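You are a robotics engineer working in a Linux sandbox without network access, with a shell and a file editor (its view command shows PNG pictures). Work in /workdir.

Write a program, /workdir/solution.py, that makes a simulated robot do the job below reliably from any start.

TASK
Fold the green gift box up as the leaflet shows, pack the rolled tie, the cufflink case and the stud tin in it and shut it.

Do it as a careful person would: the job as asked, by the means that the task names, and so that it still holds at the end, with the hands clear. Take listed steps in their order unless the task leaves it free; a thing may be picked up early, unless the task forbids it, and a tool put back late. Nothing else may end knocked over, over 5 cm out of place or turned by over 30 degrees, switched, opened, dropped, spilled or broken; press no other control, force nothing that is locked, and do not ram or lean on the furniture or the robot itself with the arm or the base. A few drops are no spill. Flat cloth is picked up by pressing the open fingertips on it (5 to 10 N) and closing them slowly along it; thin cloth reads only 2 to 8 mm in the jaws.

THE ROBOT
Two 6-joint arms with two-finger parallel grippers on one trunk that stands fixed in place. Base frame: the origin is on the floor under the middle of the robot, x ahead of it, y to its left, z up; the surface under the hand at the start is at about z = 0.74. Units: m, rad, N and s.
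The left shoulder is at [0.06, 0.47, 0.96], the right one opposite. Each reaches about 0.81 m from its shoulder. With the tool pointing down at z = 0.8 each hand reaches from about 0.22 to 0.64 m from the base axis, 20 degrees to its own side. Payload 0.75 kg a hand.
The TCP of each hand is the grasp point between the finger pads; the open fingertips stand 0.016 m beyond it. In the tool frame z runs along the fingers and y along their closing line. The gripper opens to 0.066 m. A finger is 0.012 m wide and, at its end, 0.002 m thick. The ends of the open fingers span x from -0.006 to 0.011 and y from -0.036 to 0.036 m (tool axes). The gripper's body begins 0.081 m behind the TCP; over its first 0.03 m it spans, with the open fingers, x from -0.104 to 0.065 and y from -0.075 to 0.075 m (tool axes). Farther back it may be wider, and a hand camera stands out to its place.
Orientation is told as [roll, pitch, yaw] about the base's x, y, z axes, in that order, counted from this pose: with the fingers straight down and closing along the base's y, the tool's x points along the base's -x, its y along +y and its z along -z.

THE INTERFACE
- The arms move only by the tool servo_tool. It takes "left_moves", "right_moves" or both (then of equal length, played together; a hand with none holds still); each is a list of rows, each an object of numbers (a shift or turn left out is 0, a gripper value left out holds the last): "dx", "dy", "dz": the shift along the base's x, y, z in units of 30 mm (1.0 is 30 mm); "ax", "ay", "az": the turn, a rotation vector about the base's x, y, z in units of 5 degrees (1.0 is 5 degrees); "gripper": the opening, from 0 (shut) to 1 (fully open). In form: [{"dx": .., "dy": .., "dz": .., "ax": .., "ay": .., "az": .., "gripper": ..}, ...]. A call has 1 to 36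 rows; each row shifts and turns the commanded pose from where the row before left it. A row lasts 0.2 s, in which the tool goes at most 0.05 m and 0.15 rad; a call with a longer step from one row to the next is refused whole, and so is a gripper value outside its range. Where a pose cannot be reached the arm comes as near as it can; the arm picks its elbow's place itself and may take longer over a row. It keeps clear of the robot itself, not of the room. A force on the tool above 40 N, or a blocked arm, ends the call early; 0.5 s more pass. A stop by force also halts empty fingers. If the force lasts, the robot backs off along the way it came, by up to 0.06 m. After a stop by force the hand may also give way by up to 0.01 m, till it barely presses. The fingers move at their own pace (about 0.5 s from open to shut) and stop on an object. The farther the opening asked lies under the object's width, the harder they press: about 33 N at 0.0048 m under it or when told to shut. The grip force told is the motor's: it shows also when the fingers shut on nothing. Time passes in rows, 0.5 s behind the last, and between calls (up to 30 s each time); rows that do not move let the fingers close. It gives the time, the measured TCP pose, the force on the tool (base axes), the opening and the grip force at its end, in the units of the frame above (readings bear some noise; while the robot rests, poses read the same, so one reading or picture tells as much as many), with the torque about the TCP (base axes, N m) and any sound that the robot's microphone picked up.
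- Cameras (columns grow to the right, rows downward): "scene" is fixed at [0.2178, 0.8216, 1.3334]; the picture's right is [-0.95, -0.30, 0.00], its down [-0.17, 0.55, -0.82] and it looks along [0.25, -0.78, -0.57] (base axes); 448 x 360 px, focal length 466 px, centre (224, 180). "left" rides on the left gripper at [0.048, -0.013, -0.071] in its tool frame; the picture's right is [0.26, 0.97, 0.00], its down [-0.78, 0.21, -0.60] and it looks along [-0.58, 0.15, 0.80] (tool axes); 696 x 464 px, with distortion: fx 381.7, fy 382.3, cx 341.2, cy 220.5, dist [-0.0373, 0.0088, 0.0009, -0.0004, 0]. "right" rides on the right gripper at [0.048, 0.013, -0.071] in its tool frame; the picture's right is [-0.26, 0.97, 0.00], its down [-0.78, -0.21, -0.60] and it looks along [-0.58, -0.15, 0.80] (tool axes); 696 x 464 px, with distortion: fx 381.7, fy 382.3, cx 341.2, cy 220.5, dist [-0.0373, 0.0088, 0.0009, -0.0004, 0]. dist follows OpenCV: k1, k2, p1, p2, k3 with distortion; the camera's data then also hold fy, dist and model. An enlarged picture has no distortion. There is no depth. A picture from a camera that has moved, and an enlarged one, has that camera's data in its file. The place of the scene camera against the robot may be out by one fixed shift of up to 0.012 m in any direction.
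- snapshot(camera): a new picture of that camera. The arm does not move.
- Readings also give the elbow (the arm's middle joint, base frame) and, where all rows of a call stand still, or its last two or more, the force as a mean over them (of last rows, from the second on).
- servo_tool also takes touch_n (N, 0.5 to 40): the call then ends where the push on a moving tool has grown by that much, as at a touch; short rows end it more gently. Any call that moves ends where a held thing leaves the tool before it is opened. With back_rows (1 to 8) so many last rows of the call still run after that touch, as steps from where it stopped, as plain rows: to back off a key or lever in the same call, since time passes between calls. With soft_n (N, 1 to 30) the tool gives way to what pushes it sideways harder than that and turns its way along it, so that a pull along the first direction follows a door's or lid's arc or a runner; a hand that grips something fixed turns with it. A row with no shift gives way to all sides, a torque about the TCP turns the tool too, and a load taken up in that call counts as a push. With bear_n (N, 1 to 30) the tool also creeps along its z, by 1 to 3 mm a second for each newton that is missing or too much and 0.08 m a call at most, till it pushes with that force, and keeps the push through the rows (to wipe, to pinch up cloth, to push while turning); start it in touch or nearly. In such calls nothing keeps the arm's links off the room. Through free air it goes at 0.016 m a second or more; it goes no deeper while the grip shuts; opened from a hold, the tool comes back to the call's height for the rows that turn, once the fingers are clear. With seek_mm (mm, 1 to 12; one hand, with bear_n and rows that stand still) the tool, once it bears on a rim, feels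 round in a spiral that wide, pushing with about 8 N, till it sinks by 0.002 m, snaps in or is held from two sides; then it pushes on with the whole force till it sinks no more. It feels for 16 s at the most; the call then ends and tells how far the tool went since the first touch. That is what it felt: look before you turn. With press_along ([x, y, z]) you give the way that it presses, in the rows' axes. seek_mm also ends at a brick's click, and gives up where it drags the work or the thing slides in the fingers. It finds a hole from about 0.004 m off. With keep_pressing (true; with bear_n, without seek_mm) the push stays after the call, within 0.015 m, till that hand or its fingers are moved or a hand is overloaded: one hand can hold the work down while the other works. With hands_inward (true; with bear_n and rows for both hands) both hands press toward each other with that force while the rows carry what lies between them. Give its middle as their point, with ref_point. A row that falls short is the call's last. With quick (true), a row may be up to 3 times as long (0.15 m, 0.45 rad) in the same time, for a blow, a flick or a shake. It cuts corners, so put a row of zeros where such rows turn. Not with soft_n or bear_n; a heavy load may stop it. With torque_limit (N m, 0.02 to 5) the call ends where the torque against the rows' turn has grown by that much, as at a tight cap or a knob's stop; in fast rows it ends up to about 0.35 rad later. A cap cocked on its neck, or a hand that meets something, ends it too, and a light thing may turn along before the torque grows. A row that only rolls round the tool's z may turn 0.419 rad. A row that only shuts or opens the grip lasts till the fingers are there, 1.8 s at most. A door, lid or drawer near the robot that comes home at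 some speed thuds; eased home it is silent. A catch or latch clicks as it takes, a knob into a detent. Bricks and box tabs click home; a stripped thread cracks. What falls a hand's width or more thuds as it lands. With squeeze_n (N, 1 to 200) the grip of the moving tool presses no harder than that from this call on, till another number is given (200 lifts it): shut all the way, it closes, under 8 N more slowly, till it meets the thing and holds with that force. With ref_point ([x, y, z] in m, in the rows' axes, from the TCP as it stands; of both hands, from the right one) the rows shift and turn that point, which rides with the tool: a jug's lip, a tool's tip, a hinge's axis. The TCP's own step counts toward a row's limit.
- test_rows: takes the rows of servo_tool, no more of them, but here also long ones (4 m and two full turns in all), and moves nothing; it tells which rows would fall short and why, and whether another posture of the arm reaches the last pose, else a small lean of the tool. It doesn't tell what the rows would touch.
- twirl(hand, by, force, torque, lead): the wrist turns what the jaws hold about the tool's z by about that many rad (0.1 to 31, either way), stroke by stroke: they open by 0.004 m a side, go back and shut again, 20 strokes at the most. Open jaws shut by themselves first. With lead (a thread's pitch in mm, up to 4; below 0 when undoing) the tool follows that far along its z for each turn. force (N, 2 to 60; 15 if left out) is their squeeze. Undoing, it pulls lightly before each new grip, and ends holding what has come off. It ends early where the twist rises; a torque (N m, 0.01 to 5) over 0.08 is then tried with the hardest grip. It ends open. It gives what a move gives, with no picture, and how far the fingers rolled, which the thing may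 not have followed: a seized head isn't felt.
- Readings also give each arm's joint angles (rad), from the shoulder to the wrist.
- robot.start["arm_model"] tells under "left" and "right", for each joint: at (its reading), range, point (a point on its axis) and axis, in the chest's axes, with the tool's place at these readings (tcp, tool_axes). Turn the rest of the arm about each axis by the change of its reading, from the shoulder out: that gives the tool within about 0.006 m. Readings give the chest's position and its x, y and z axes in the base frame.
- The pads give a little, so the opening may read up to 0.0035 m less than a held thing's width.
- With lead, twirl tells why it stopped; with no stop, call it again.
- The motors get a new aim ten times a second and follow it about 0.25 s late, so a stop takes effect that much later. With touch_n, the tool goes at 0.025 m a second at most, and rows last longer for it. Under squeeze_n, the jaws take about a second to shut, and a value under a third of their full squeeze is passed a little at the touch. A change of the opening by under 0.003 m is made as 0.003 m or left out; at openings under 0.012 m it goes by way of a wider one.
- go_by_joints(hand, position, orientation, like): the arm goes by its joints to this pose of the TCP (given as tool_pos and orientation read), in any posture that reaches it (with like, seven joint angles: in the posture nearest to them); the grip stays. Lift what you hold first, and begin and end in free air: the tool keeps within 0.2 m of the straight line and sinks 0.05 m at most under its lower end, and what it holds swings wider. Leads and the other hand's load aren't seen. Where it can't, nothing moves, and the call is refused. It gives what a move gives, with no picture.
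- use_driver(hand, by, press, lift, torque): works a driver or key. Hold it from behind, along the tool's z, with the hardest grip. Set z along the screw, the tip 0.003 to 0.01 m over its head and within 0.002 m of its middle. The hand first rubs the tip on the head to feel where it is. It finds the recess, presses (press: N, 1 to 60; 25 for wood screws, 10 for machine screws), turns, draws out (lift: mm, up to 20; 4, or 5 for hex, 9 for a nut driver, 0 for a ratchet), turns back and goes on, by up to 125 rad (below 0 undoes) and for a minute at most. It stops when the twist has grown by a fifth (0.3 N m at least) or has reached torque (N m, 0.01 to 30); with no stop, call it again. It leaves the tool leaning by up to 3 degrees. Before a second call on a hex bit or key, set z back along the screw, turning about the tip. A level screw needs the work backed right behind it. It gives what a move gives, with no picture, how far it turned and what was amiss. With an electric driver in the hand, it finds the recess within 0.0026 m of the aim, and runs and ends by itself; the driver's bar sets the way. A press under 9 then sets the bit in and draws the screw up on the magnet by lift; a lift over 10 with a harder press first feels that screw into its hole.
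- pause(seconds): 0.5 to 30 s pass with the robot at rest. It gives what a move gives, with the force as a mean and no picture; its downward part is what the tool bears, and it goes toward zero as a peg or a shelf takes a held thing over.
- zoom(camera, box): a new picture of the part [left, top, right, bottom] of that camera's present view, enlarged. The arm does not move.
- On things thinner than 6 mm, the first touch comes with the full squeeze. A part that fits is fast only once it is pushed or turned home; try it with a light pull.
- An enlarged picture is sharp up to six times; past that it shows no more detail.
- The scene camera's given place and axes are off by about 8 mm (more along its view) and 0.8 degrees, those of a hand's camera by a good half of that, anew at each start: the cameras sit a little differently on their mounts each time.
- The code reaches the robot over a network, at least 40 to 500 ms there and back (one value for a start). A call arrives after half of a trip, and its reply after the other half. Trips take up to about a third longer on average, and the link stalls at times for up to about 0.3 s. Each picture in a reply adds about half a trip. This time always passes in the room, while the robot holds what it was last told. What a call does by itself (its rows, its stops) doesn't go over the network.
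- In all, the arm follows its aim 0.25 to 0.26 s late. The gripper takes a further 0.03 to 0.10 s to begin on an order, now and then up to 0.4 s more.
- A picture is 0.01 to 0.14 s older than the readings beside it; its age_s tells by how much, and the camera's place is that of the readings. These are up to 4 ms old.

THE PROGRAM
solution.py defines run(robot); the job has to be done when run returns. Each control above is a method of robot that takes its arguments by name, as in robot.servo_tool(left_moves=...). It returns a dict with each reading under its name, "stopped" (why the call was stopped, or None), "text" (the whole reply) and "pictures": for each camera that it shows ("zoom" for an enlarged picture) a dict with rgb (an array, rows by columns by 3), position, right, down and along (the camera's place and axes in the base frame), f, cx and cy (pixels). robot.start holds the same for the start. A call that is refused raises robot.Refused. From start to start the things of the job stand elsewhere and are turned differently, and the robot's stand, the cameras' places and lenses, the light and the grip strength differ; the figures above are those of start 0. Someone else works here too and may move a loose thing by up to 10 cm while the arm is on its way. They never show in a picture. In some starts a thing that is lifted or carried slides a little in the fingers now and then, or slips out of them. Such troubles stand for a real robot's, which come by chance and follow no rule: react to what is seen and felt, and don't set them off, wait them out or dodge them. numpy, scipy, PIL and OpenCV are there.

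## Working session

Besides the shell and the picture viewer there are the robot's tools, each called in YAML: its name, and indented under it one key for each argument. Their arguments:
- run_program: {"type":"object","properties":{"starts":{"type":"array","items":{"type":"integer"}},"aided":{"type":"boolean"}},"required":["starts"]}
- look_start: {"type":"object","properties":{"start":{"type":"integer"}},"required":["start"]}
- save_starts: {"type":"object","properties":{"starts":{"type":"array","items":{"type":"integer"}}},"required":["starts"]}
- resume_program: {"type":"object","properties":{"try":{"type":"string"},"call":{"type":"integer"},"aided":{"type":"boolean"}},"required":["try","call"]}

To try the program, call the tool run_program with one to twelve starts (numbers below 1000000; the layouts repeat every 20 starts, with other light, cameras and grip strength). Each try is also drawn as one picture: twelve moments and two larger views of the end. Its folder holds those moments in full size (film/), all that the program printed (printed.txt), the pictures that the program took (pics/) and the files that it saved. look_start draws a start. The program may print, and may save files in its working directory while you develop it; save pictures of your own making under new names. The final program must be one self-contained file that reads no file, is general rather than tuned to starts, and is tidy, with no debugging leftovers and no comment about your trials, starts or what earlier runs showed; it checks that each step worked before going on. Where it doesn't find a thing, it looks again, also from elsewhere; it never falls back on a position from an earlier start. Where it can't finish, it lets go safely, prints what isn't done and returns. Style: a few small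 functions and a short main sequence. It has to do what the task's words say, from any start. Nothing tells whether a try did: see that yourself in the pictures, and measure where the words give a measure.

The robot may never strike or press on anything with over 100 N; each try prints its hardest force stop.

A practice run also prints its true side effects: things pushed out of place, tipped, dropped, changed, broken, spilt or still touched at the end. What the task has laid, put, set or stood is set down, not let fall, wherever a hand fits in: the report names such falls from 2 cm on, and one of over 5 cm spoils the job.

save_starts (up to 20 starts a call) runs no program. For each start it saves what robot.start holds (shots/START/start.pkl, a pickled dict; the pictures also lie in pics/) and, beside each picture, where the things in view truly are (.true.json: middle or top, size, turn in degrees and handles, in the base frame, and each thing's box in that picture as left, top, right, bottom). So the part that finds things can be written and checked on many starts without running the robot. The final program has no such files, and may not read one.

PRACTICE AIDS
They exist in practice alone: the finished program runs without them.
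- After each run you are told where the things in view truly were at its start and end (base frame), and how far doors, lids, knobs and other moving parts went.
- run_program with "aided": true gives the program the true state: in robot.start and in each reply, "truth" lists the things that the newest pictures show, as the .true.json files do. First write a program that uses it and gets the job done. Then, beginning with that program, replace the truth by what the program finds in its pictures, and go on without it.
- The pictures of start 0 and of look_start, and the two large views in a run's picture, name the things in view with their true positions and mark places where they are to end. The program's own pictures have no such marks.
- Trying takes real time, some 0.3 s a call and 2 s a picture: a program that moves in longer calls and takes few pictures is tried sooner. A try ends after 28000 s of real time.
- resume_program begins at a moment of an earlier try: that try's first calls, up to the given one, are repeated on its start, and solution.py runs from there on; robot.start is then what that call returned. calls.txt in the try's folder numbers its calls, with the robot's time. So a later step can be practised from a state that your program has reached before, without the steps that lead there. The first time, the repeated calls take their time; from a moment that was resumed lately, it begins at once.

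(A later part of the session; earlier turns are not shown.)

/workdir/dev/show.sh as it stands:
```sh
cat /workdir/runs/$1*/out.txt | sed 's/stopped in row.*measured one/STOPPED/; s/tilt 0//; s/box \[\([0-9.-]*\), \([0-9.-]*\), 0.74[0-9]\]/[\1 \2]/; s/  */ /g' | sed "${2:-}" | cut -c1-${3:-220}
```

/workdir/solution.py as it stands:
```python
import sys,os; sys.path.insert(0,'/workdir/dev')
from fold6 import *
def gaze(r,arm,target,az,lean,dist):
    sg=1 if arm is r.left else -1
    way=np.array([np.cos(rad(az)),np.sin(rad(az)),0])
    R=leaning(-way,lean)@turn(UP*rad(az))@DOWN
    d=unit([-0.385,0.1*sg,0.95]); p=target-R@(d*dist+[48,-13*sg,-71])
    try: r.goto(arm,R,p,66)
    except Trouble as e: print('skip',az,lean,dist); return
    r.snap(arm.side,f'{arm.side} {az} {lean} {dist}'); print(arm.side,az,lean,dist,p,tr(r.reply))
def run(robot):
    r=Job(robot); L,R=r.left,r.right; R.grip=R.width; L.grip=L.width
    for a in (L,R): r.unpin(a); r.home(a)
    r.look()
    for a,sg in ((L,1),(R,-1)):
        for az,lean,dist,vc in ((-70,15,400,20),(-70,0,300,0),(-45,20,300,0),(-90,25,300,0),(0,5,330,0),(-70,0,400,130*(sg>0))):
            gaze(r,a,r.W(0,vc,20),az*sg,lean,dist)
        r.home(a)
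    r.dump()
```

View /tmp/a.png

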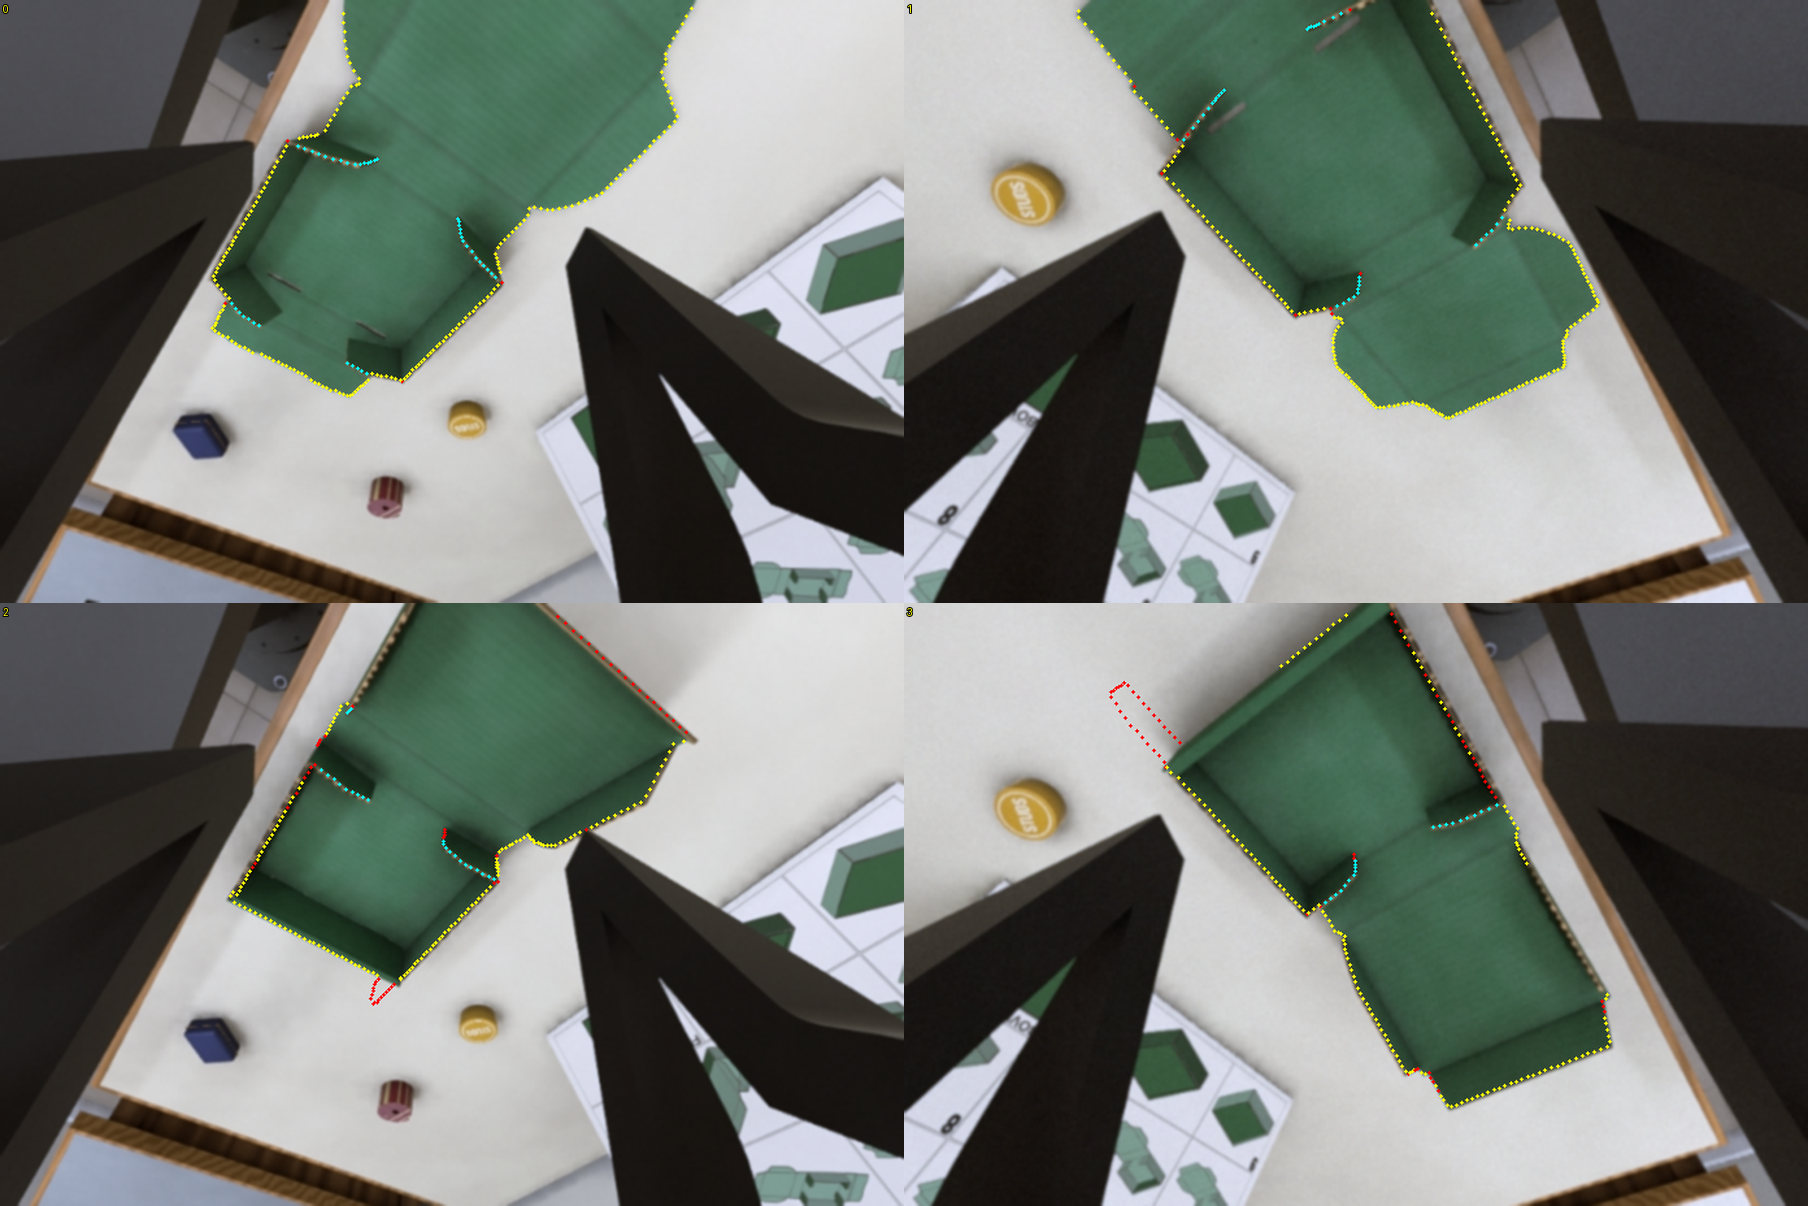

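```bash
cd /workdir; cat runs/035_start18/solution.py runs/037_start18/solution.py | cut -c1-250; sh dev/show.sh 035 '/NICK/!d' 150; sh dev/show.sh 037 '/NICK/!d' 150; sh dev/show.sh 042 '/^flip\|^==\|PRY/!d' 260; sh dev/show.sh 054 '/NICK\|^==/!d' 260
```

```text
import sys; sys.path.insert(0,'/workdir/dev')
from fold import *
def run(robot):
    r=Job(robot); L,R=r.left,r.right
    r.bring(320,50,0); r.home(R); r.nick(L,'side+',55,48,V,verbose=True)
    r.bring(376,60,5); r.home(L); r.nick(R,'side-',-55,48,-V,verbose=True)
    r.bring(372,-80,0); r.home(R); r.nick(L,'wing-',235,39.9,V,dphi=1.5)
    r.bring(350,-80,0); r.home(R); r.nick(L,'wing+',235,39.9,V,dphi=-1.5)
    r.nick(L,'flap',0,39.4,U); r.note('end')
    r.dump()
import sys,os; sys.path.insert(0,'/workdir/dev')
from fold import *
def run(robot):
    r=Job(robot); L,R=r.left,r.right
    k=dict(f=20,N=17,roll=24) if r.reply['pictures']['scene']['rgb'].mean()==r.sc['rgb'].mean() else dict(f=27,N=19,roll=24)
    r.bring(335,50,0); r.home(R); r.nick(L,'side+',55,48,V,verbose=True,**k)
    r.bring(386,50,6); r.home(L); r.nick(R,'side-',-55,48,-V,**k)
    r.bring(378,-80,0); r.home(R); r.nick(L,'wing-',235,39.9,V,**k)
    r.bring(355,-80,0); r.home(R); r.nick(L,'wing+',235,39.9,V,**k)
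    r.nick(L,'flap',0,39.4,U,**k); r.note('end')
    r.dump()
NICK side+ {'N': 15, 'f0': 5, 'f': 13, 'dphi': 0} w 56.9 16.1 top 4.8 rest 4.8 [0.31 0.041] 3.0 tilt 
NICK side- {'N': 15, 'f0': 5, 'f': 13, 'dphi': 0} w 59.8 6.5 top 4.3 rest 4.3 [0.385 0.055] 3.0 tilt
NICK wing- {'N': 15, 'f0': 5, 'f': 13, 'dphi': 1.5} w 61.3 57.4 top 38.7 rest 11.4 [0.379 -0.079] 1.0 til
NICK wing+ {'N': 15, 'f0': 5, 'f': 13, 'dphi': -1.5} w 55.4 12.6 top 8.0 rest 6.5 [0.346 -0.08] 2.0 tilt
NICK flap {'N': 15, 'f0': 5, 'f': 13, 'dphi': 0} w 58.0 37.6 top 23.3 rest 4.9 [0.346 -0.122] 2.0 til
NICK side+ {'N': 17, 'f0': 5, 'f': 20, 'dphi': 0} w 57.3 0.0 top -0.0 rest 0.0 [0.312 0.049] 2.0 tilt
NICK side- {'N': 17, 'f0': 5, 'f': 20, 'dphi': 0} w 60.3 52.8 top 0.0 rest 0.0 [0.401 0.052] 5.0 tilt
NICK wing- {'N': 17, 'f0': 5, 'f': 20, 'dphi': 0} w 64.0 0.0 top 2.7 rest 2.7 [0.384 -0.078] 1.0 til
NICK wing+ {'N': 17, 'f0': 5, 'f': 20, 'dphi': 0} w 58.0 0.0 top 0.0 rest 0.1 [0.344 -0.085] 7.0 til
NICK flap {'N': 17, 'f0': 5, 'f': 20, 'dphi': 0} w 53.9 0.0 top -0.0 rest 0.0 [0.341 -0.135] 5.0 til
NICK side+ {'N': 19, 'f0': 5, 'f': 27, 'dphi': 0} w 58.1 0.0 top -0.0 rest 0.0 [0.314 0.047] 2.0 tilt
NICK side- {'N': 19, 'f0': 5, 'f': 27, 'dphi': 0} w 61.9 0.0 top -0.0 rest 0.0 [0.408 0.056] 4.0 tilt
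NICK wing- {'N': 19, 'f0': 5, 'f': 27, 'dphi': 0} w 51.3 0.0 top -0.0 rest 0.0 [0.414 -0.08] -1.0 til
NICK wing+ {'N': 19, 'f0': 5, 'f': 27, 'dphi': 0} w 61.2 0.0 top 0.6 rest 0.6 [0.356 -0.087] 3.0 til
NICK flap {'N': 19, 'f0': 5, 'f': 27, 'dphi': 0} w 52.1 0.0 top -0.0 rest -0.0 [0.347 -0.134] 1.0 til
== dragged 230 [-116.4 58.7] t=22.9 [0.334 0.057] 1.0 | 
== brought t=22.9 [0.334 0.057] 1.0 | 
PRY side+ w 66.0 24.9 F [-1.1 1.9 -4.1] [-4.7 0.1 18.4] [0.328 0.06] 2.0 
== pried t=76.0 [0.329 0.06] 2.0 | hands 16 finger/rail;
== brought t=76.0 [0.329 0.06] 2.0 | 
PRY side+ w 0.0 0.0 F [ 11.9 -13.2 -5.4] [-0.9 1.5 0.4] [0.299 0.061] 2.0 
== pried t=121.1 [0.299 0.06] 2.0 | hands 16 finger/rail;
== dragged 55 [35.2 -5.3] t=150.5 [0.326 0.05] 2.0 | 
== brought t=150.5 [0.326 0.05] 2.0 | 
PRY side+ w 66.0 24.4 F [ 9.3 -10.1 -4.3] [-6. -1.4 17.1] [0.319 0.053] 3.0 
== pried t=202.4 [0.32 0.053] 3.0 | hands 15 finger/rail;
== dragged 55 [13.8 2.2] t=231.2 [0.339 0.052] 3.0 | 
== dragged 55 [-6.6 3.3] t=244.4 [0.332 0.055] 3.0 | 
== brought t=244.4 [0.332 0.055] 3.0 | 
PRY side+ w 66.0 30.7 F [ 3.3 -3. -1.1] [-5.9 -1.3 18.6] [0.329 0.057] 4.0 RS=11.1
== pried t=295.7 [0.329 0.058] 4.0 RS=11.1 | hands 16 finger/rail;
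== side+ t=337.8 [0.325 0.063] 7.0 RS=81.5 RFe=-22.1 RBe=-22.1 | hands 10 cam/d405; l-card 20 finger/bear+;
== dragged 55 [ 64.2 -13.8] t=367.5 [0.389 0.042] 8.0 RS=81.1 RFe=-22.1 RBe=-22.1 | l-card -1 finger/side+;
== brought t=367.5 [0.389 0.042] 8.0 RS=81.1 RFe=-22.1 RBe=-22.1 | 
PRY side- w 66.0 65.1 F [-17.7 -8.1 -5. ] [ 6.7 5.1 18.1] [0.391 0.043] 7.0 LS=26.8 RS=81.1 RFe=-22.1 RBe=-22.1
== pried t=424.0 [0.391 0.043] 7.0 LS=9.5 RS=81.1 RFe=-22.0 RBe=-22.1 | r-plate 19 rail; hands 19 rail/rail;
== dragged 55 [-6.5 7.6] t=445.9 [0.387 0.048] 7.0 LS=9.5 RS=81.0 RFe=-22.0 RBe=-22.1 | 
== brought t=445.9 [0.387 0.048] 7.0 LS=9.5 RS=81.0 RFe=-22.0 RBe=-22.1 | 
PRY side- w 66.0 4.3 F [-7.2 -2.7 -2.1] [ 5.1 5.2 21.9] [0.392 0.049] 6.0 LS=96.2 RS=81.0 RFe=-22.0 RBe=-22.1
== pried t=505.1 [0.392 0.049] 6.0 LS=48.7 RS=81.0 RFe=-22.0 RBe=-22.1 | r-plate 16 rail; hands 19 rail/rail; r-card 17 finger/side-;
== side- t=541.2 [0.395 0.047] 7.0 LS=84.4 RS=81.0 LFe=-36.3 LBe=-36.3 RBe=-22.0 | hands 12 d405/cam; r-card 18 finger/fear-;
== dragged -105 [-61.8 -8.3] t=573.5 [0.345 0.04] 0.0 LS=83.8 RS=80.8 LFe=-36.2 RFe=-22.0 LBe=-36.3 RBe=-22.0 | r-card 0 finger/fear-;
== dragged 55 [5.4 0. ] t=594.5 [0.358 0.04] 0.0 LS=83.8 RS=80.8 LFe=-36.2 RFe=-22.0 LBe=-36.3 RBe=-22.0 | 
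== dragged 55 [-8.6 0. ] t=607.9 [0.347 0.035] 0.0 LS=83.8 RS=80.8 LFe=-36.2 LBe=-36.3 RBe=-22.0 | l-card 20 finger/bear-;
== brought t=607.9 [0.347 0.035] 0.0 LS=83.8 RS=80.8 LFe=-36.2 LBe=-36.3 RBe=-22.0 | 
flip 1 2.701713510840037 99
== fear- t=641.6 [0.35 0.035] 0.0 LS=81.4 LFe=79.7 LBe=-36.2 | r-plate 8 finger; r-card 19 finger/fear-;
flip -1 99 2.1121376194886037
== fear+ t=663.3 [0.348 0.036] 0.0 tilt 2 RS=79.3 RFe=143.2 LBe=-36.0 RBe=-21.8 Lid=2.0 | r-card 18 finger/fear+;
== pressed t=1021.7 [0.357 0.004] 1.0 LS=89.0 RS=89.0 LBe=67.6 RBe=75.9 FW=89.4 WT=84.2 IW=94.9 | 
== carried t=1036.2 [0.382 -0.078] 1.0 LS=89.0 RS=89.0 LBe=67.6 RBe=75.9 FW=89.4 WT=83.6 IW=95.5 | 
NICK wing+ {'N': 15, 'f0': 5, 'f': 14, 'dphi': 0} w 55.6 27.8 top 8.6 rest 6.5 [0.385 -0.083] 5.0 til
== nicked t=1063.4 [0.385 -0.083] 5.0 RS=89.0 LBe=67.6 RBe=75.9 FW=89.4 WT=83.6 RW=6.5 | l-leaf -2 finger;
== wing+ t=1106.6 [0.39 -0.078] 7.0 LS=88.9 RS=88.9 LBe=67.6 RBe=75.9 WT=83.6 IW=95.5 RW=98.1 | l-leaf 11 finger; r-card 9 finger/bear-; hands 9 cam/d405;
NICK wing- {'N': 15, 'f0': 5, 'f': 14, 'dphi': 0} w 62.2 58.3 top 37.3 rest 10.3 [0.391 -0.076] 9.0 til
== nicked t=1135.7 [0.391 -0.076] 9.0 LS=88.9 RS=88.9 LBe=67.6 RBe=75.9 FW=89.4 WT=83.6 LW=10.3 RW=98.0 | l-plate -1 rail;
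== wing- t=1179.3 [0.391 -0.074] 7.0 LS=88.9 RS=88.9 LBe=67.6 RBe=75.9 WT=83.6 IW=95.5 LW=94.1 RW=98.0 | l-plate -5 rail; r-card 9 finger/bear+; hands 15 cam/d405;
NICK flap {'N': 15, 'f0': 5, 'f': 14, 'dphi': 0} w 63.9 60.0 top 37.3 rest 10.9 [0.393 -0.094] 7.0 til
== nicked t=1213.1 [0.393 -0.094] 7.0 LS=88.9 LBe=67.6 RBe=75.9 FW=89.4 WT=83.6 IW=95.5 LW=94.1 RW=98.0 Fl=10.9 | 
== flap t=1255.1 [0.394 -0.088] 7.0 LS=88.9 RS=88.9 LBe=67.7 RBe=75.9 WT=83.6 IW=95.5 LW=94.1 RW=98.0 Fl=94.6 | r-card 16 finger/bear+; hands 1 rail/d405;
== end t=1266.8 [0.394 -0.088] 7.0 LS=88.9 RS=88.9 LBe=67.7 FW=89.4 WT=83.6 IW=95.5 LW=94.1 RW=98.0 Fl=94.6 | 
```

```bash
cd /workdir; sh dev/show.sh 050 '' 200; sh dev/show.sh 062 '' 230 | head -40
```

```text
pushed [ -0.9 -180.9 -0.2] [ -0.1 -114.9 3.1] w 66.1 g 1 F [-11.1 -24.7 18.4] | [0.353 -0.003] -1.0 LS=68.4 RS=81.3 LFe=78.1 RFe=76.8 LBe=67.6 RBe=75.9 
19 [ 0.2 -172. 35.2] [ 0.3 -106.1 38.9] w 66.0 g 1 F [ -3.7 -11.8 -4.6] | [0.354 -0.002] -1.0 LS=68.4 RS=81.3 LFe=78.1 RFe=76.8 LBe=67.6 RBe=75.9 FW=7.0 WT=14.5 IW=13.7 
back [ 1.5 -190.5 22.8] [ 1.1 -125.1 25.8] w 65.5 g 0 F [1.1 2.2 3.8] | [0.354 -0.002] -1.0 LS=68.4 RS=81.3 LFe=78.1 RFe=76.8 LBe=67.6 RBe=75.9 
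STOP [ -0.6 -183.3 0.3] [ -1.2 -123.6 3.2] w 59.7 g 0 F [5.6 9.7 0.4] STOPPED | [0.355 -0.002] -1.0 LS=68.4 RS=81.3 LFe=78.1 RFe=76.8 LBe=67.6 RBe=75.9 
pushed [ -0.6 -183.3 0.3] [ -1.2 -123.6 3.2] w 59.7 g 0 F [5.6 9.7 0.4] STOPPED | [0.355 -0.002] -1.0 LS=68.4 RS=81.3 LFe=78.1 RFe=76.8 LBe=67.6 RBe=75.9 
45 [ -4.2 -143.9 74.7] [ -5.1 -78.6 79.8] w 65.5 g 0 F [-0.2 -0.5 -7.2] | [0.355 -0.002] -1.0 LS=68.4 RS=81.3 LFe=78.1 RFe=76.8 LBe=67.6 RBe=75.9 
pushed [ 0.2 -184.3 0. ] [ 1.1 -118.3 3.5] w 66.1 g 0 F [ -8.8 -23.5 19.1] | [0.355 -0.003] -1.0 LS=68.4 RS=81.3 LFe=78.1 RFe=76.8 LBe=67.6 RBe=75.9 
19 [ 1.8 -174.2 34.4] [ 2.2 -108.2 37.9] w 66.0 g 1 F [ -3.8 -14.4 -3.3] | [0.356 -0.002] 0.0 LS=68.4 RS=81.3 LFe=78.1 RFe=76.8 LBe=67.6 RBe=75.9 FW=4.9 WT=17.6 IW=14.6 
back [ 2.1 -194. 21.1] [ 1.9 -128.6 24.1] w 65.5 g 0 F [2.4 2.7 4.7] | [0.357 -0.002] 0.0 LS=68.4 RS=81.3 LFe=78.1 RFe=76.8 LBe=67.6 RBe=75.9 WT=3.3 
pushed [ -0.7 -183.9 -0. ] [ 0.3 -117.8 3. ] w 66.1 g 1 F [ -8.6 -22.6 19.2] | [0.357 -0.003] 0.0 LS=68.4 RS=81.3 LFe=78.1 RFe=76.8 LBe=67.6 RBe=75.9 WT=3.3 
45 [ -0.5 -141.2 74.1] [ -1.4 -75.4 79. ] w 66.0 g 1 F [ 0.4 -3.3 -6.9] | [0.358 -0.003] 0.0 LS=68.4 RS=81.3 LFe=78.1 RFe=76.8 LBe=67.6 RBe=75.9 FW=33.1 WT=29.7 IW=10.3 
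top [ 1.6 -70.4 89.4] [ 1.2 -6.9 106.6] w 65.8 g 0 F [-5.6 -9.5 2.6] | [0.358 -0.003] 0.0 LS=68.4 RS=77.8 LFe=89.0 RFe=88.2 LBe=67.6 RBe=75.9 FW=84.7 WT=25.0 IW=7.6 
released [ 0.9 -173.9 72.9] [ 1.5 -118.3 107.6] w 65.5 g 0 F [ 8.4 6.1 -4.9] | [0.358 -0.003] 0.0 LS=68.4 RS=77.8 LFe=78.7 RFe=77.3 LBe=67.6 RBe=75.9 FW=41.0 WT=13.8 IW=1.4 
straddled [ 0.6 -117.8 38.8] [ 0.6 -113.6 41.7] w 5.1 g 0 F [-1.3 -0.7 3.9] | [0.358 -0.003] 0.0 LS=68.4 RS=77.8 LFe=78.7 RFe=77.3 LBe=67.6 RBe=75.9 FW=48.2 WT=13.8 IW=1.4 
wrench 22 85 [ -2.1 -133.4 20.8] [ -2.1 -126.9 21.3] w 6.5 g 3 F [-6.7 -7.3 5.7] | [0.358 -0.004] 0.0 LS=68.4 RS=77.8 LFe=78.7 RFe=77.3 LBe=67.6 RBe=75.9 FW=23.6 WT=40.2 IW=13.0 
wrench 12 104 [ -1.7 -135.2 13.6] [ -1.7 -129.7 12.1] w 5.7 g 2 F [-6.6 -9. 7.9] | [0.358 -0.004] 0.0 LS=68.4 RS=77.8 LFe=78.7 RFe=77.3 LBe=67.6 RBe=75.9 FW=10.9 WT=73.0 IW=13.1 
== wrenched t=863.4 [0.359 -0.004] 0.0 LS=68.4 RS=77.8 LFe=78.7 RFe=77.3 LBe=67.6 RBe=75.9 FW=21.9 WT=37.4 IW=1.2 | r-card -1 finger/inner; l-card 19 finger/bear+;
(50, 42, 2, 0.1, 0.05) [-111.4 78.2] [1.3 0.1] [ -0.3 -164.2 77.5] [ -0.3 -108.3 77.8] w 55.9 g 0 F [-7.5 -8.4 1.3] | [0.359 -0.004] 0.0 LS=68.4 RS=77.8 LFe=78.7 RFe=77.3 LBe=67.6 RBe=75.9 FW=48.4 WT=
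(70, 46, 3, 0.17, 0.08) [-80.3 82.5] [ 2.1 -0.3] [ 0.2 -133. 80.7] [ 0.4 -77.1 81.3] w 55.9 g 0 F [ -7.4 -11.6 1.6] | [0.359 -0.004] 0.0 LS=68.4 RS=76.8 LFe=81.1 RFe=83.8 LBe=67.6 RBe=75.9 FW=70.0 WT=
(86, 50, 4, 0.2, 0.1) [-55.7 76.7] [ 2.2 -1.4] [ 0.1 -109.7 73.8] [ 0.3 -53.9 74.2] w 55.8 g 0 F [ -7.7 -11.7 2.2] | [0.359 -0.004] 0.0 LS=70.0 RS=77.3 LFe=104.3 RFe=97.7 LBe=67.6 RBe=75.9 FW=86.4 WT=
(87, 62, 6, 0.2, 0.18) [-48.9 68.4] [ 0.7 -4.8] [ 0.6 -103.6 64.4] [ 0.5 -47.3 64.4] w 56.3 g 0 F [-5.6 -9.3 6.1] | [0.359 -0.004] 0.0 LS=77.0 RS=81.2 LFe=111.4 RFe=102.6 LBe=67.6 RBe=75.9 FW=87.8 WT=
(88, 78, 8, 0.2, 0.27) [-43.9 56.3] [-1.2 -7.1] [ 0.4 -101.3 49.2] [ 0.5 -44.8 48.8] w 56.5 g 0 F [-6.6 -8.3 7.4] | [0.359 -0.004] 0.0 LS=89.7 RS=88.9 LFe=110.1 RFe=100.5 LBe=67.6 RBe=75.9 FW=87.8 WT=
(86, 50, 4, 0.2, 0.1) [-55.7 76.7] [ 2.2 -1.4] [ -0.2 -111. 69.8] [ -0.2 -55.1 69.6] w 55.9 g 0 F [ 8.4 9.9 -4.1] | [0.359 -0.004] 0.0 LS=84.1 RS=85.1 LFe=88.1 RFe=88.3 LBe=67.6 RBe=75.9 FW=80.8 WT=67
(87, 62, 6, 0.2, 0.18) [-48.9 68.4] [ 0.7 -4.8] [ 0.2 -104.4 61.6] [ 0.1 -48.3 61.6] w 56.1 g 0 F [-7.8 -9. 4.9] | [0.359 -0.004] 0.0 LS=85.3 RS=85.3 LFe=90.0 RFe=90.0 LBe=67.6 RBe=75.9 FW=84.2 WT=74.
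(88, 78, 8, 0.2, 0.27) [-43.9 56.3] [-1.2 -7.1] [ 0.2 -102.5 46.8] [ 0.1 -46.3 46.1] w 56.3 g 0 F [-6.8 -7.8 6.2] | [0.359 -0.004] 0.0 LS=89.5 RS=89.5 LFe=90.0 RFe=89.9 LBe=67.6 RBe=75.9 FW=84.8 WT=92
(89, 90, 12, 0.2, 0.3) [-42.9 45. ] [-1.9 -7.4] [ 1.1 -92.5 36.7] [ 0.9 -46.5 36.4] w 46.0 g 0 F [-4.7 -5.1 7. ] | [0.359 -0.004] 0.0 LS=89.9 RS=89.9 LFe=89.3 RFe=89.3 LBe=67.6 RBe=75.9 FW=85.4 WT=89.
(90, 97, 22, 0.2, 0.42) [-45.2 34.2] [ -6.2 -11.1] [ -0.5 -102.4 17. ] [ -0.2 -58.2 15.4] w 44.2 g 1 F [2.7 5. 6.3] | [0.359 -0.004] 0.0 LS=90.0 RS=90.0 LFe=89.5 RFe=89.5 LBe=67.6 RBe=75.9 FW=88.6 WT=
(90, 97, 35, 0.2, 0.38) [-49.2 27.9] [ -5.3 -10.5] [ -0.4 -101.2 12.3] [ -0.5 -60.3 11. ] w 40.9 g 1 F [2.8 5. 6.5] | [0.359 -0.004] 0.0 LS=90.0 RS=90.0 LFe=89.5 RFe=89.5 LBe=67.6 RBe=75.9 FW=88.7 WT=
(90, 95, 50, 0.2, 0.33) [-54.6 22.9] [ -4.3 -10.8] [ -0.5 -97.3 10.5] [ -0.7 -60.3 9.7] w 37.0 g 3 F [4.6 9.4 7.8] | [0.359 -0.004] 0.0 LS=90.0 RS=90.0 LFe=89.5 RFe=89.5 LBe=67.6 RBe=75.9 FW=88.7 WT=9
(90, 95, 68, 0.2, 0.28) [-63.6 18. ] [ -3.8 -14.7] [ -0.9 -89.8 8. ] [ -1. -60.4 8.1] w 29.4 g 5 F [ 9.4 19.3 13.1] | [0.359 -0.005] 0.0 LS=90.0 RS=90.0 LFe=89.5 RFe=89.5 LBe=67.6 RBe=75.9 FW=88.7 WT=
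squeezed [ -1.5 -87.3 7.6] [ -1.5 -61.8 7.8] w 25.5 g 7 F [ 8.7 20.6 13.8] | [0.359 -0.006] 0.0 LS=89.9 RS=89.9 LFe=89.5 RFe=89.5 LBe=67.6 RBe=75.9 FW=88.7 WT=94.8 IW=65.0 
opened [ -2.2 -109.7 3.9] [ -2.4 -59.2 2.8] w 50.5 g 0 F [ 0.8 4.9 16.5] | [0.359 -0.006] 0.0 LS=89.8 RS=89.8 LFe=89.5 RFe=89.5 LBe=67.6 RBe=75.9 FW=88.6 WT=94.3 IW=63.3 
== rolled t=911.4 [0.359 -0.007] 0.0 LS=89.4 RS=89.4 LFe=89.4 RFe=89.4 LBe=67.6 RBe=75.9 FW=86.4 WT=84.2 IW=50.6 | l-card 13 finger/bear-; r-card 8 finger/top;
NICK flap {'N': 15, 'f0': 5, 'f': 14, 'dphi': 0} w 62.2 58.7 top 36.5 rest 10.5 [0.393 -0.093] 7.0 til
arc 90 [ -0.3 214.7 35.1] [ 0.4 280.5 31.1] w 66.0 g 1 F [-6.4 13.1 2.8] | [0.393 -0.093] 7.0 LS=88.9 RS=88.9 LBe=67.6 RBe=75.9 FW=89.4 WT=83.6 IW=95.5 LW=94.1 RW=98.0 Fl=98.0 
arc 105 [ -0.3 208.2 33.8] [ 0.5 274.1 29.9] w 66.0 g 0 F [-6.6 12.7 2.8] | [0.393 -0.093] 7.0 LS=88.9 RS=88.9 LBe=67.6 RBe=75.9 FW=89.4 WT=83.6 IW=95.5 LW=94.1 RW=98.0 Fl=110.5 
== flap t=1248.1 [0.393 -0.093] 7.0 LS=88.9 RS=88.9 LBe=67.7 RBe=75.9 FW=89.4 WT=83.6 IW=95.5 LW=94.1 RW=98.0 Fl=55.8 | r-card 16 finger/bear-; hands 0 rail/d405;
gripped [ -2.7 -82.9 34.3] [ -2.6 -73.6 34.3] w 9.3 g 9 F [-1.4 -0. 5.3] | [0.393 -0.092] 7.0 LS=88.9 RS=88.9 RFe=89.6 LBe=67.7 RBe=75.9 FW=89.5 WT=83.6 IW=95.8 LW=94.1 Fl=55.8 
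moved [-51.6 5.8 34.3] [-50.6 15. 34.2] w 9.2 g 9 F [-5.2 -6.5 3.6] | [0.344 -0.009] 0.0 LS=88.9 RS=88.9 RFe=89.6 LBe=67.7 RBe=75.9 FW=89.5 WT=84.4 IW=96.1 LW=94.1 Fl=55.8 
== carried t=1271.8 [0.344 -0.009] 0.0 LS=88.9 RS=88.9 RFe=89.6 LBe=67.7 RBe=75.9 FW=89.4 WT=83.7 IW=95.4 LW=94.1 Fl=55.8 | hands 4 rail/d405;
pinned [ 0.4 -19. 3.1] [ 0.4 -19. 3.1] w 0.0 g 16 F [-5.7 -9.6 16.9] | [0.346 -0.006] 0.0 LS=88.9 RS=88.9 RFe=89.6 LBe=67.7 RBe=75.9 FW=89.4 WT=83.7 IW=95.4 LW=94.1 RW=98.0 
ploughed [106.9 46.5 26.3] [67.8 46.7 26.3] w 39.1 g 0 F [-9.8 9.5 2.4] | [0.346 -0.006] 0.0 LS=88.9 RS=88.9 RFe=89.6 LBe=67.7 RBe=150.9 FW=89.4 WT=83.7 IW=95.4 LW=94.1 RW=98.0 
pinched [91.1 44.3 27.7] [83. 44.3 27.7] w 8.1 g 15 F [ 9.2 -5.9 -1.2] | [0.345 -0.006] 0.0 LS=88.9 RS=91.4 RFe=89.6 LBe=67.7 RBe=172.0 FW=89.4 WT=83.7 IW=95.4 LW=94.1 RW=98.0 
== ear t=1297.8 [0.345 -0.005] 0.0 LS=88.9 RS=91.4 RFe=89.6 LBe=67.7 RBe=95.7 FW=89.4 WT=83.7 IW=95.4 LW=94.1 RW=98.0 | r-card 5 finger/inner; l-card 14 finger/side+;
ploughed [-67.7 46.8 27.4] [-108.9 47.2 27.5] w 41.3 g 0 F [-4.7 9.8 1.9] | [0.345 -0.005] 0.0 LS=88.9 RS=91.4 RFe=89.6 LBe=151.8 RBe=95.7 FW=89.4 WT=83.7 IW=95.4 LW=94.0 RW=98.0 
pinched [-83.2 43.5 28.4] [-91.3 43.4 28.5] w 8.1 g 14 F [-3.9 12. 5.5] | [0.345 -0.005] 0.0 LS=90.8 RS=91.4 RFe=89.6 LBe=172.0 RBe=95.7 FW=89.4 WT=83.7 IW=95.4 LW=94.0 RW=98.0 
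== ear t=1314.1 [0.345 -0.005] 0.0 LS=90.8 RS=91.4 RFe=89.6 LBe=96.2 RBe=95.7 FW=89.4 WT=83.7 IW=95.4 LW=94.0 RW=98.0 | r-card 5 finger/inner; l-plate 15 rail; l-card 14 finger/side-;
pinned [-3.8 3.8 2.9] [-3.8 3.8 2.9] w 0.0 g 16 F [ -8.1 -11.1 25.6] | [0.346 -0.005] 0.0 LS=90.8 RS=91.4 RFe=89.6 LBe=96.2 RBe=95.7 FW=89.4 WT=83.7 IW=95.4 LW=94.0 RW=98.0 
pinched [ 85. 187.9 23.3] [ 87.1 187.9 23.4] w 2.1 g 20 F [-3.3 3.6 4.8] | [0.346 -0.004] 0.0 LS=90.8 RS=91.4 RFe=89.6 LBe=96.2 RBe=95.7 FW=89.4 WT=83.7 IW=95.4 RW=90.4 Fl=55.7 
hoist 25 [ 83.9 167.3 68. ] [ 86. 167.2 68. ] w 2.1 g 20 F [-8.7 8.4 -3.7] | [0.346 -0.004] 1.0 LS=90.8 RS=91.4 RFe=89.6 LBe=96.2 RBe=95.7 FW=89.4 WT=83.7 IW=95.4 BW=26.6 RW=91.7 Fl=55.7 
hoist 55 [ 85.7 124.1 99.6] [ 87.8 124.1 99.6] w 2.1 g 20 F [-15.3 24.2 -2.8] | [0.346 -0.004] 0.0 LS=90.8 RS=91.4 RFe=89.6 LBe=96.2 RBe=95.7 FW=89.4 WT=83.7 IW=95.4 BW=53.7 Lid=3.3 RW=90.3 Fl=55.7 
== hoisted t=1358.2 [0.347 -0.004] 0.0 LS=90.8 RS=91.4 RFe=89.6 LBe=96.2 RBe=95.7 FW=89.4 WT=83.7 IW=95.4 BW=16.3 Lid=-0.9 RW=91.1 | r-card 5 finger/inner; l-card -1 body/flap; hands 2 d405/d405;
touched [ 0.3 270. 22.5] [ 0.3 270. 22.5] w 0.0 g 16 F [-2.5 0.8 -6.1] | [0.347 -0.003] 0.0 LS=90.8 RS=91.4 RFe=89.6 LBe=96.2 RBe=95.7 FW=89.4 WT=83.7 IW=95.4 BW=7.1 Lid=-3.3 Fl=43.0 
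lift 29 1 [ 2.7 253. 71.6] [ 2.7 253. 71.6] w 0.0 g 15 F [-1.9 1.2 -6.3] | [0.347 -0.003] 0.0 LS=90.8 RS=91.4 RFe=89.6 LBe=96.2 RBe=95.6 FW=89.4 WT=83.7 IW=95.4 BW=7.6 Lid=-3.2 Fl=43.0 
lift 42 3 [ 2.2 224.2 113.7] [ 2.2 224.2 113.7] w 0.0 g 15 F [-0.7 0.6 -7.3] | [0.347 -0.003] 0.0 LS=90.8 RS=91.4 RFe=89.6 LBe=96.2 RBe=95.6 FW=89.4 WT=83.7 IW=95.4 BW=7.6 Lid=-3.2 Fl=43.0 
lift 55 4 [ 1.8 186.7 146.2] [ 1.8 186.7 146.2] w 0.0 g 15 F [-1.9 0.3 -6. ] | [0.347 -0.003] 0.0 LS=90.8 RS=91.4 RFe=89.6 LBe=96.2 RBe=95.6 FW=89.4 WT=83.7 IW=95.4 BW=7.6 Lid=-3.2 RW=91.1 
lift 67 6 [ 1.2 142.9 165.9] [ 1.2 142.9 165.9] w 0.0 g 15 F [-7.6 6.5 0. ] | [0.347 -0.003] 0.0 LS=90.8 RS=91.4 RFe=89.6 LBe=96.2 RBe=95.6 FW=89.4 WT=83.7 IW=95.4 BW=7.6 Lid=-3.2 RW=91.1 
lift 80 8 [ 2.3 95. 175.7] [ 2.3 95. 175.7] w 0.0 g 15 F [-7.9 6.9 -0.7] | [0.347 -0.003] 0.0 LS=90.8 RS=91.4 RFe=89.6 LBe=96.2 RBe=95.6 FW=89.4 WT=83.7 IW=95.4 BW=7.6 Lid=-3.2 RW=91.1 
== raised t=1387.2 [0.347 -0.003] 0.0 LS=90.8 RS=91.4 RFe=89.6 LBe=96.2 RBe=95.6 FW=89.4 WT=83.7 IW=95.4 BW=7.6 Lid=-3.2 Fl=43.0 | r-card 12 rail/top; l-card 7 finger/flap;
calls 92
pinned [ -1.4 -81.2 50.7] [ -1.4 -81.2 50.7] w 0.0 g 16 F [-5.4 -5.7 15.9] | [0.348 -0.002] 0.0 LS=90.8 RS=91.4 RFe=90.0 LBe=96.2 RBe=95.6 FW=90.5 WT=83.7 IW=95.4 BW=7.7 LW=94.0 Fl=43.0 
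STOP [ 5.5 288.9 4.2] [ 4.6 288.9 4.2] w 0.9 g 2 F [ 0.6 -1.4 1.4] STOPPED | [0.349 -0.003] 0.0 LS=90.8 RS=91.4 RFe=89.7 LBe=96.1 FW=90.1 WT=83.7 IW=95.4 Lid=-5.6 LW=94.0 RW=91.1 Fl=1.4 
STOP [ 7.8 285.3 4.3] [ 7.5 285.3 4.3] w 0.3 g 1 F [ 2. -0.1 3.8] STOPPED | [0.349 -0.004] 0.0 LS=90.8 RS=91.4 RFe=90.0 LBe=96.1 FW=90.5 WT=83.7 IW=95.4 Lid=-5.6 LW=94.0 RW=91.1 Fl=1.4 
touched [ 7.8 285.3 4.3] [ 7.5 285.3 4.3] w 0.3 g 1 F [ 2. -0.1 3.8] STOPPED | [0.349 -0.004] 0.0 LS=90.8 RS=91.4 RFe=90.0 LBe=96.1 FW=90.5 WT=83.7 IW=95.4 Lid=-5.6 LW=94.0 RW=91.1 Fl=1.4 
lift 22 -1 [ 0. 266.9 43. ] [ 0. 266.9 43. ] w 0.0 g 0 F [-3.2 1.5 -5.7] | [0.349 -0.003] 0.0 LS=90.8 RS=91.4 RFe=89.6 FW=89.4 WT=83.7 IW=95.3 BW=7.0 Lid=-3.0 LW=94.0 RW=91.1 Fl=19.6 
lift 37 1 [ 0.1 239.4 95.9] [ 0.1 239.4 95.9] w 0.0 g 0 F [-2.5 0.6 -6.9] | [0.349 -0.003] 0.0 LS=90.8 RS=91.4 RFe=89.6 FW=89.4 WT=83.7 IW=95.3 BW=7.0 Lid=-3.0 LW=94.0 RW=91.1 Fl=19.6 
lift 51 4 [ -0.6 198.8 136.9] [ -0.6 198.8 136.9] w 0.0 g 0 F [-2.3 1.2 -6.6] | [0.349 -0.003] 0.0 LS=90.8 RS=91.4 RFe=89.6 FW=89.4 WT=83.7 IW=95.4 BW=7.0 Lid=-3.0 LW=94.0 RW=91.1 Fl=19.6 
lift 66 6 [ -0.7 150.7 163.1] [ -0.7 150.7 163.1] w 0.0 g 0 F [-8.4 7. -1.2] | [0.349 -0.003] 0.0 LS=90.8 RS=91.4 RFe=89.6 LBe=96.1 FW=89.4 WT=83.7 IW=95.4 BW=7.0 Lid=-3.0 LW=94.0 RW=91.1 
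lift 80 8 [ 0.6 96.1 175.3] [ 0.6 96.1 175.3] w 0.0 g 0 F [-7.3 6.6 -0.5] | [0.349 -0.003] 0.0 LS=90.8 RS=91.4 RFe=89.6 LBe=96.1 RBe=95.6 FW=89.4 WT=83.7 IW=95.4 BW=7.0 Lid=-3.0 LW=94.0 
(90, 10, 135) [ 1.1 65.4 174.6] [ 1.1 65.4 174.6] w 0.0 g 0 F [-7.3 8.7 -0.3] | [0.349 -0.003] 0.0 LS=90.8 RS=91.4 RFe=89.6 LBe=96.1 RBe=95.6 FW=89.4 WT=83.7 IW=95.4 BW=7.0 Lid=-3.0 LW=94.0 
(90, 25, 118) [ -0.2 34.2 159.4] [ -0.2 34.2 159.4] w 0.0 g 0 F [-4.8 7.4 1.5] | [0.349 -0.003] 0.0 LS=90.8 RS=91.4 RFe=89.6 LBe=96.1 RBe=95.6 FW=89.4 WT=83.7 IW=95.4 BW=7.0 Lid=-3.0 LW=94.0 
(90, 42, 105) [ -0.1 14. 128.1] [ -0.1 14. 128.1] w 0.0 g 0 F [-6.7 8.8 1.5] | [0.349 -0.003] 0.0 LS=90.8 RS=91.4 RFe=89.6 LBe=96.1 RBe=95.6 FW=89.4 WT=83.7 IW=95.4 BW=7.0 Lid=-3.0 LW=94.0 
aside [ -1.5 -116.1 63.7] [ -1.5 -116.1 63.7] w 0.0 g 16 F [ 8.3 7.7 -6.3] | [0.349 -0.003] 0.0 LS=90.8 RS=91.4 RFe=89.6 LBe=96.1 RBe=95.6 FW=89.4 WT=83.7 IW=95.4 BW=7.2 Lid=-2.9 LW=94.0 
```

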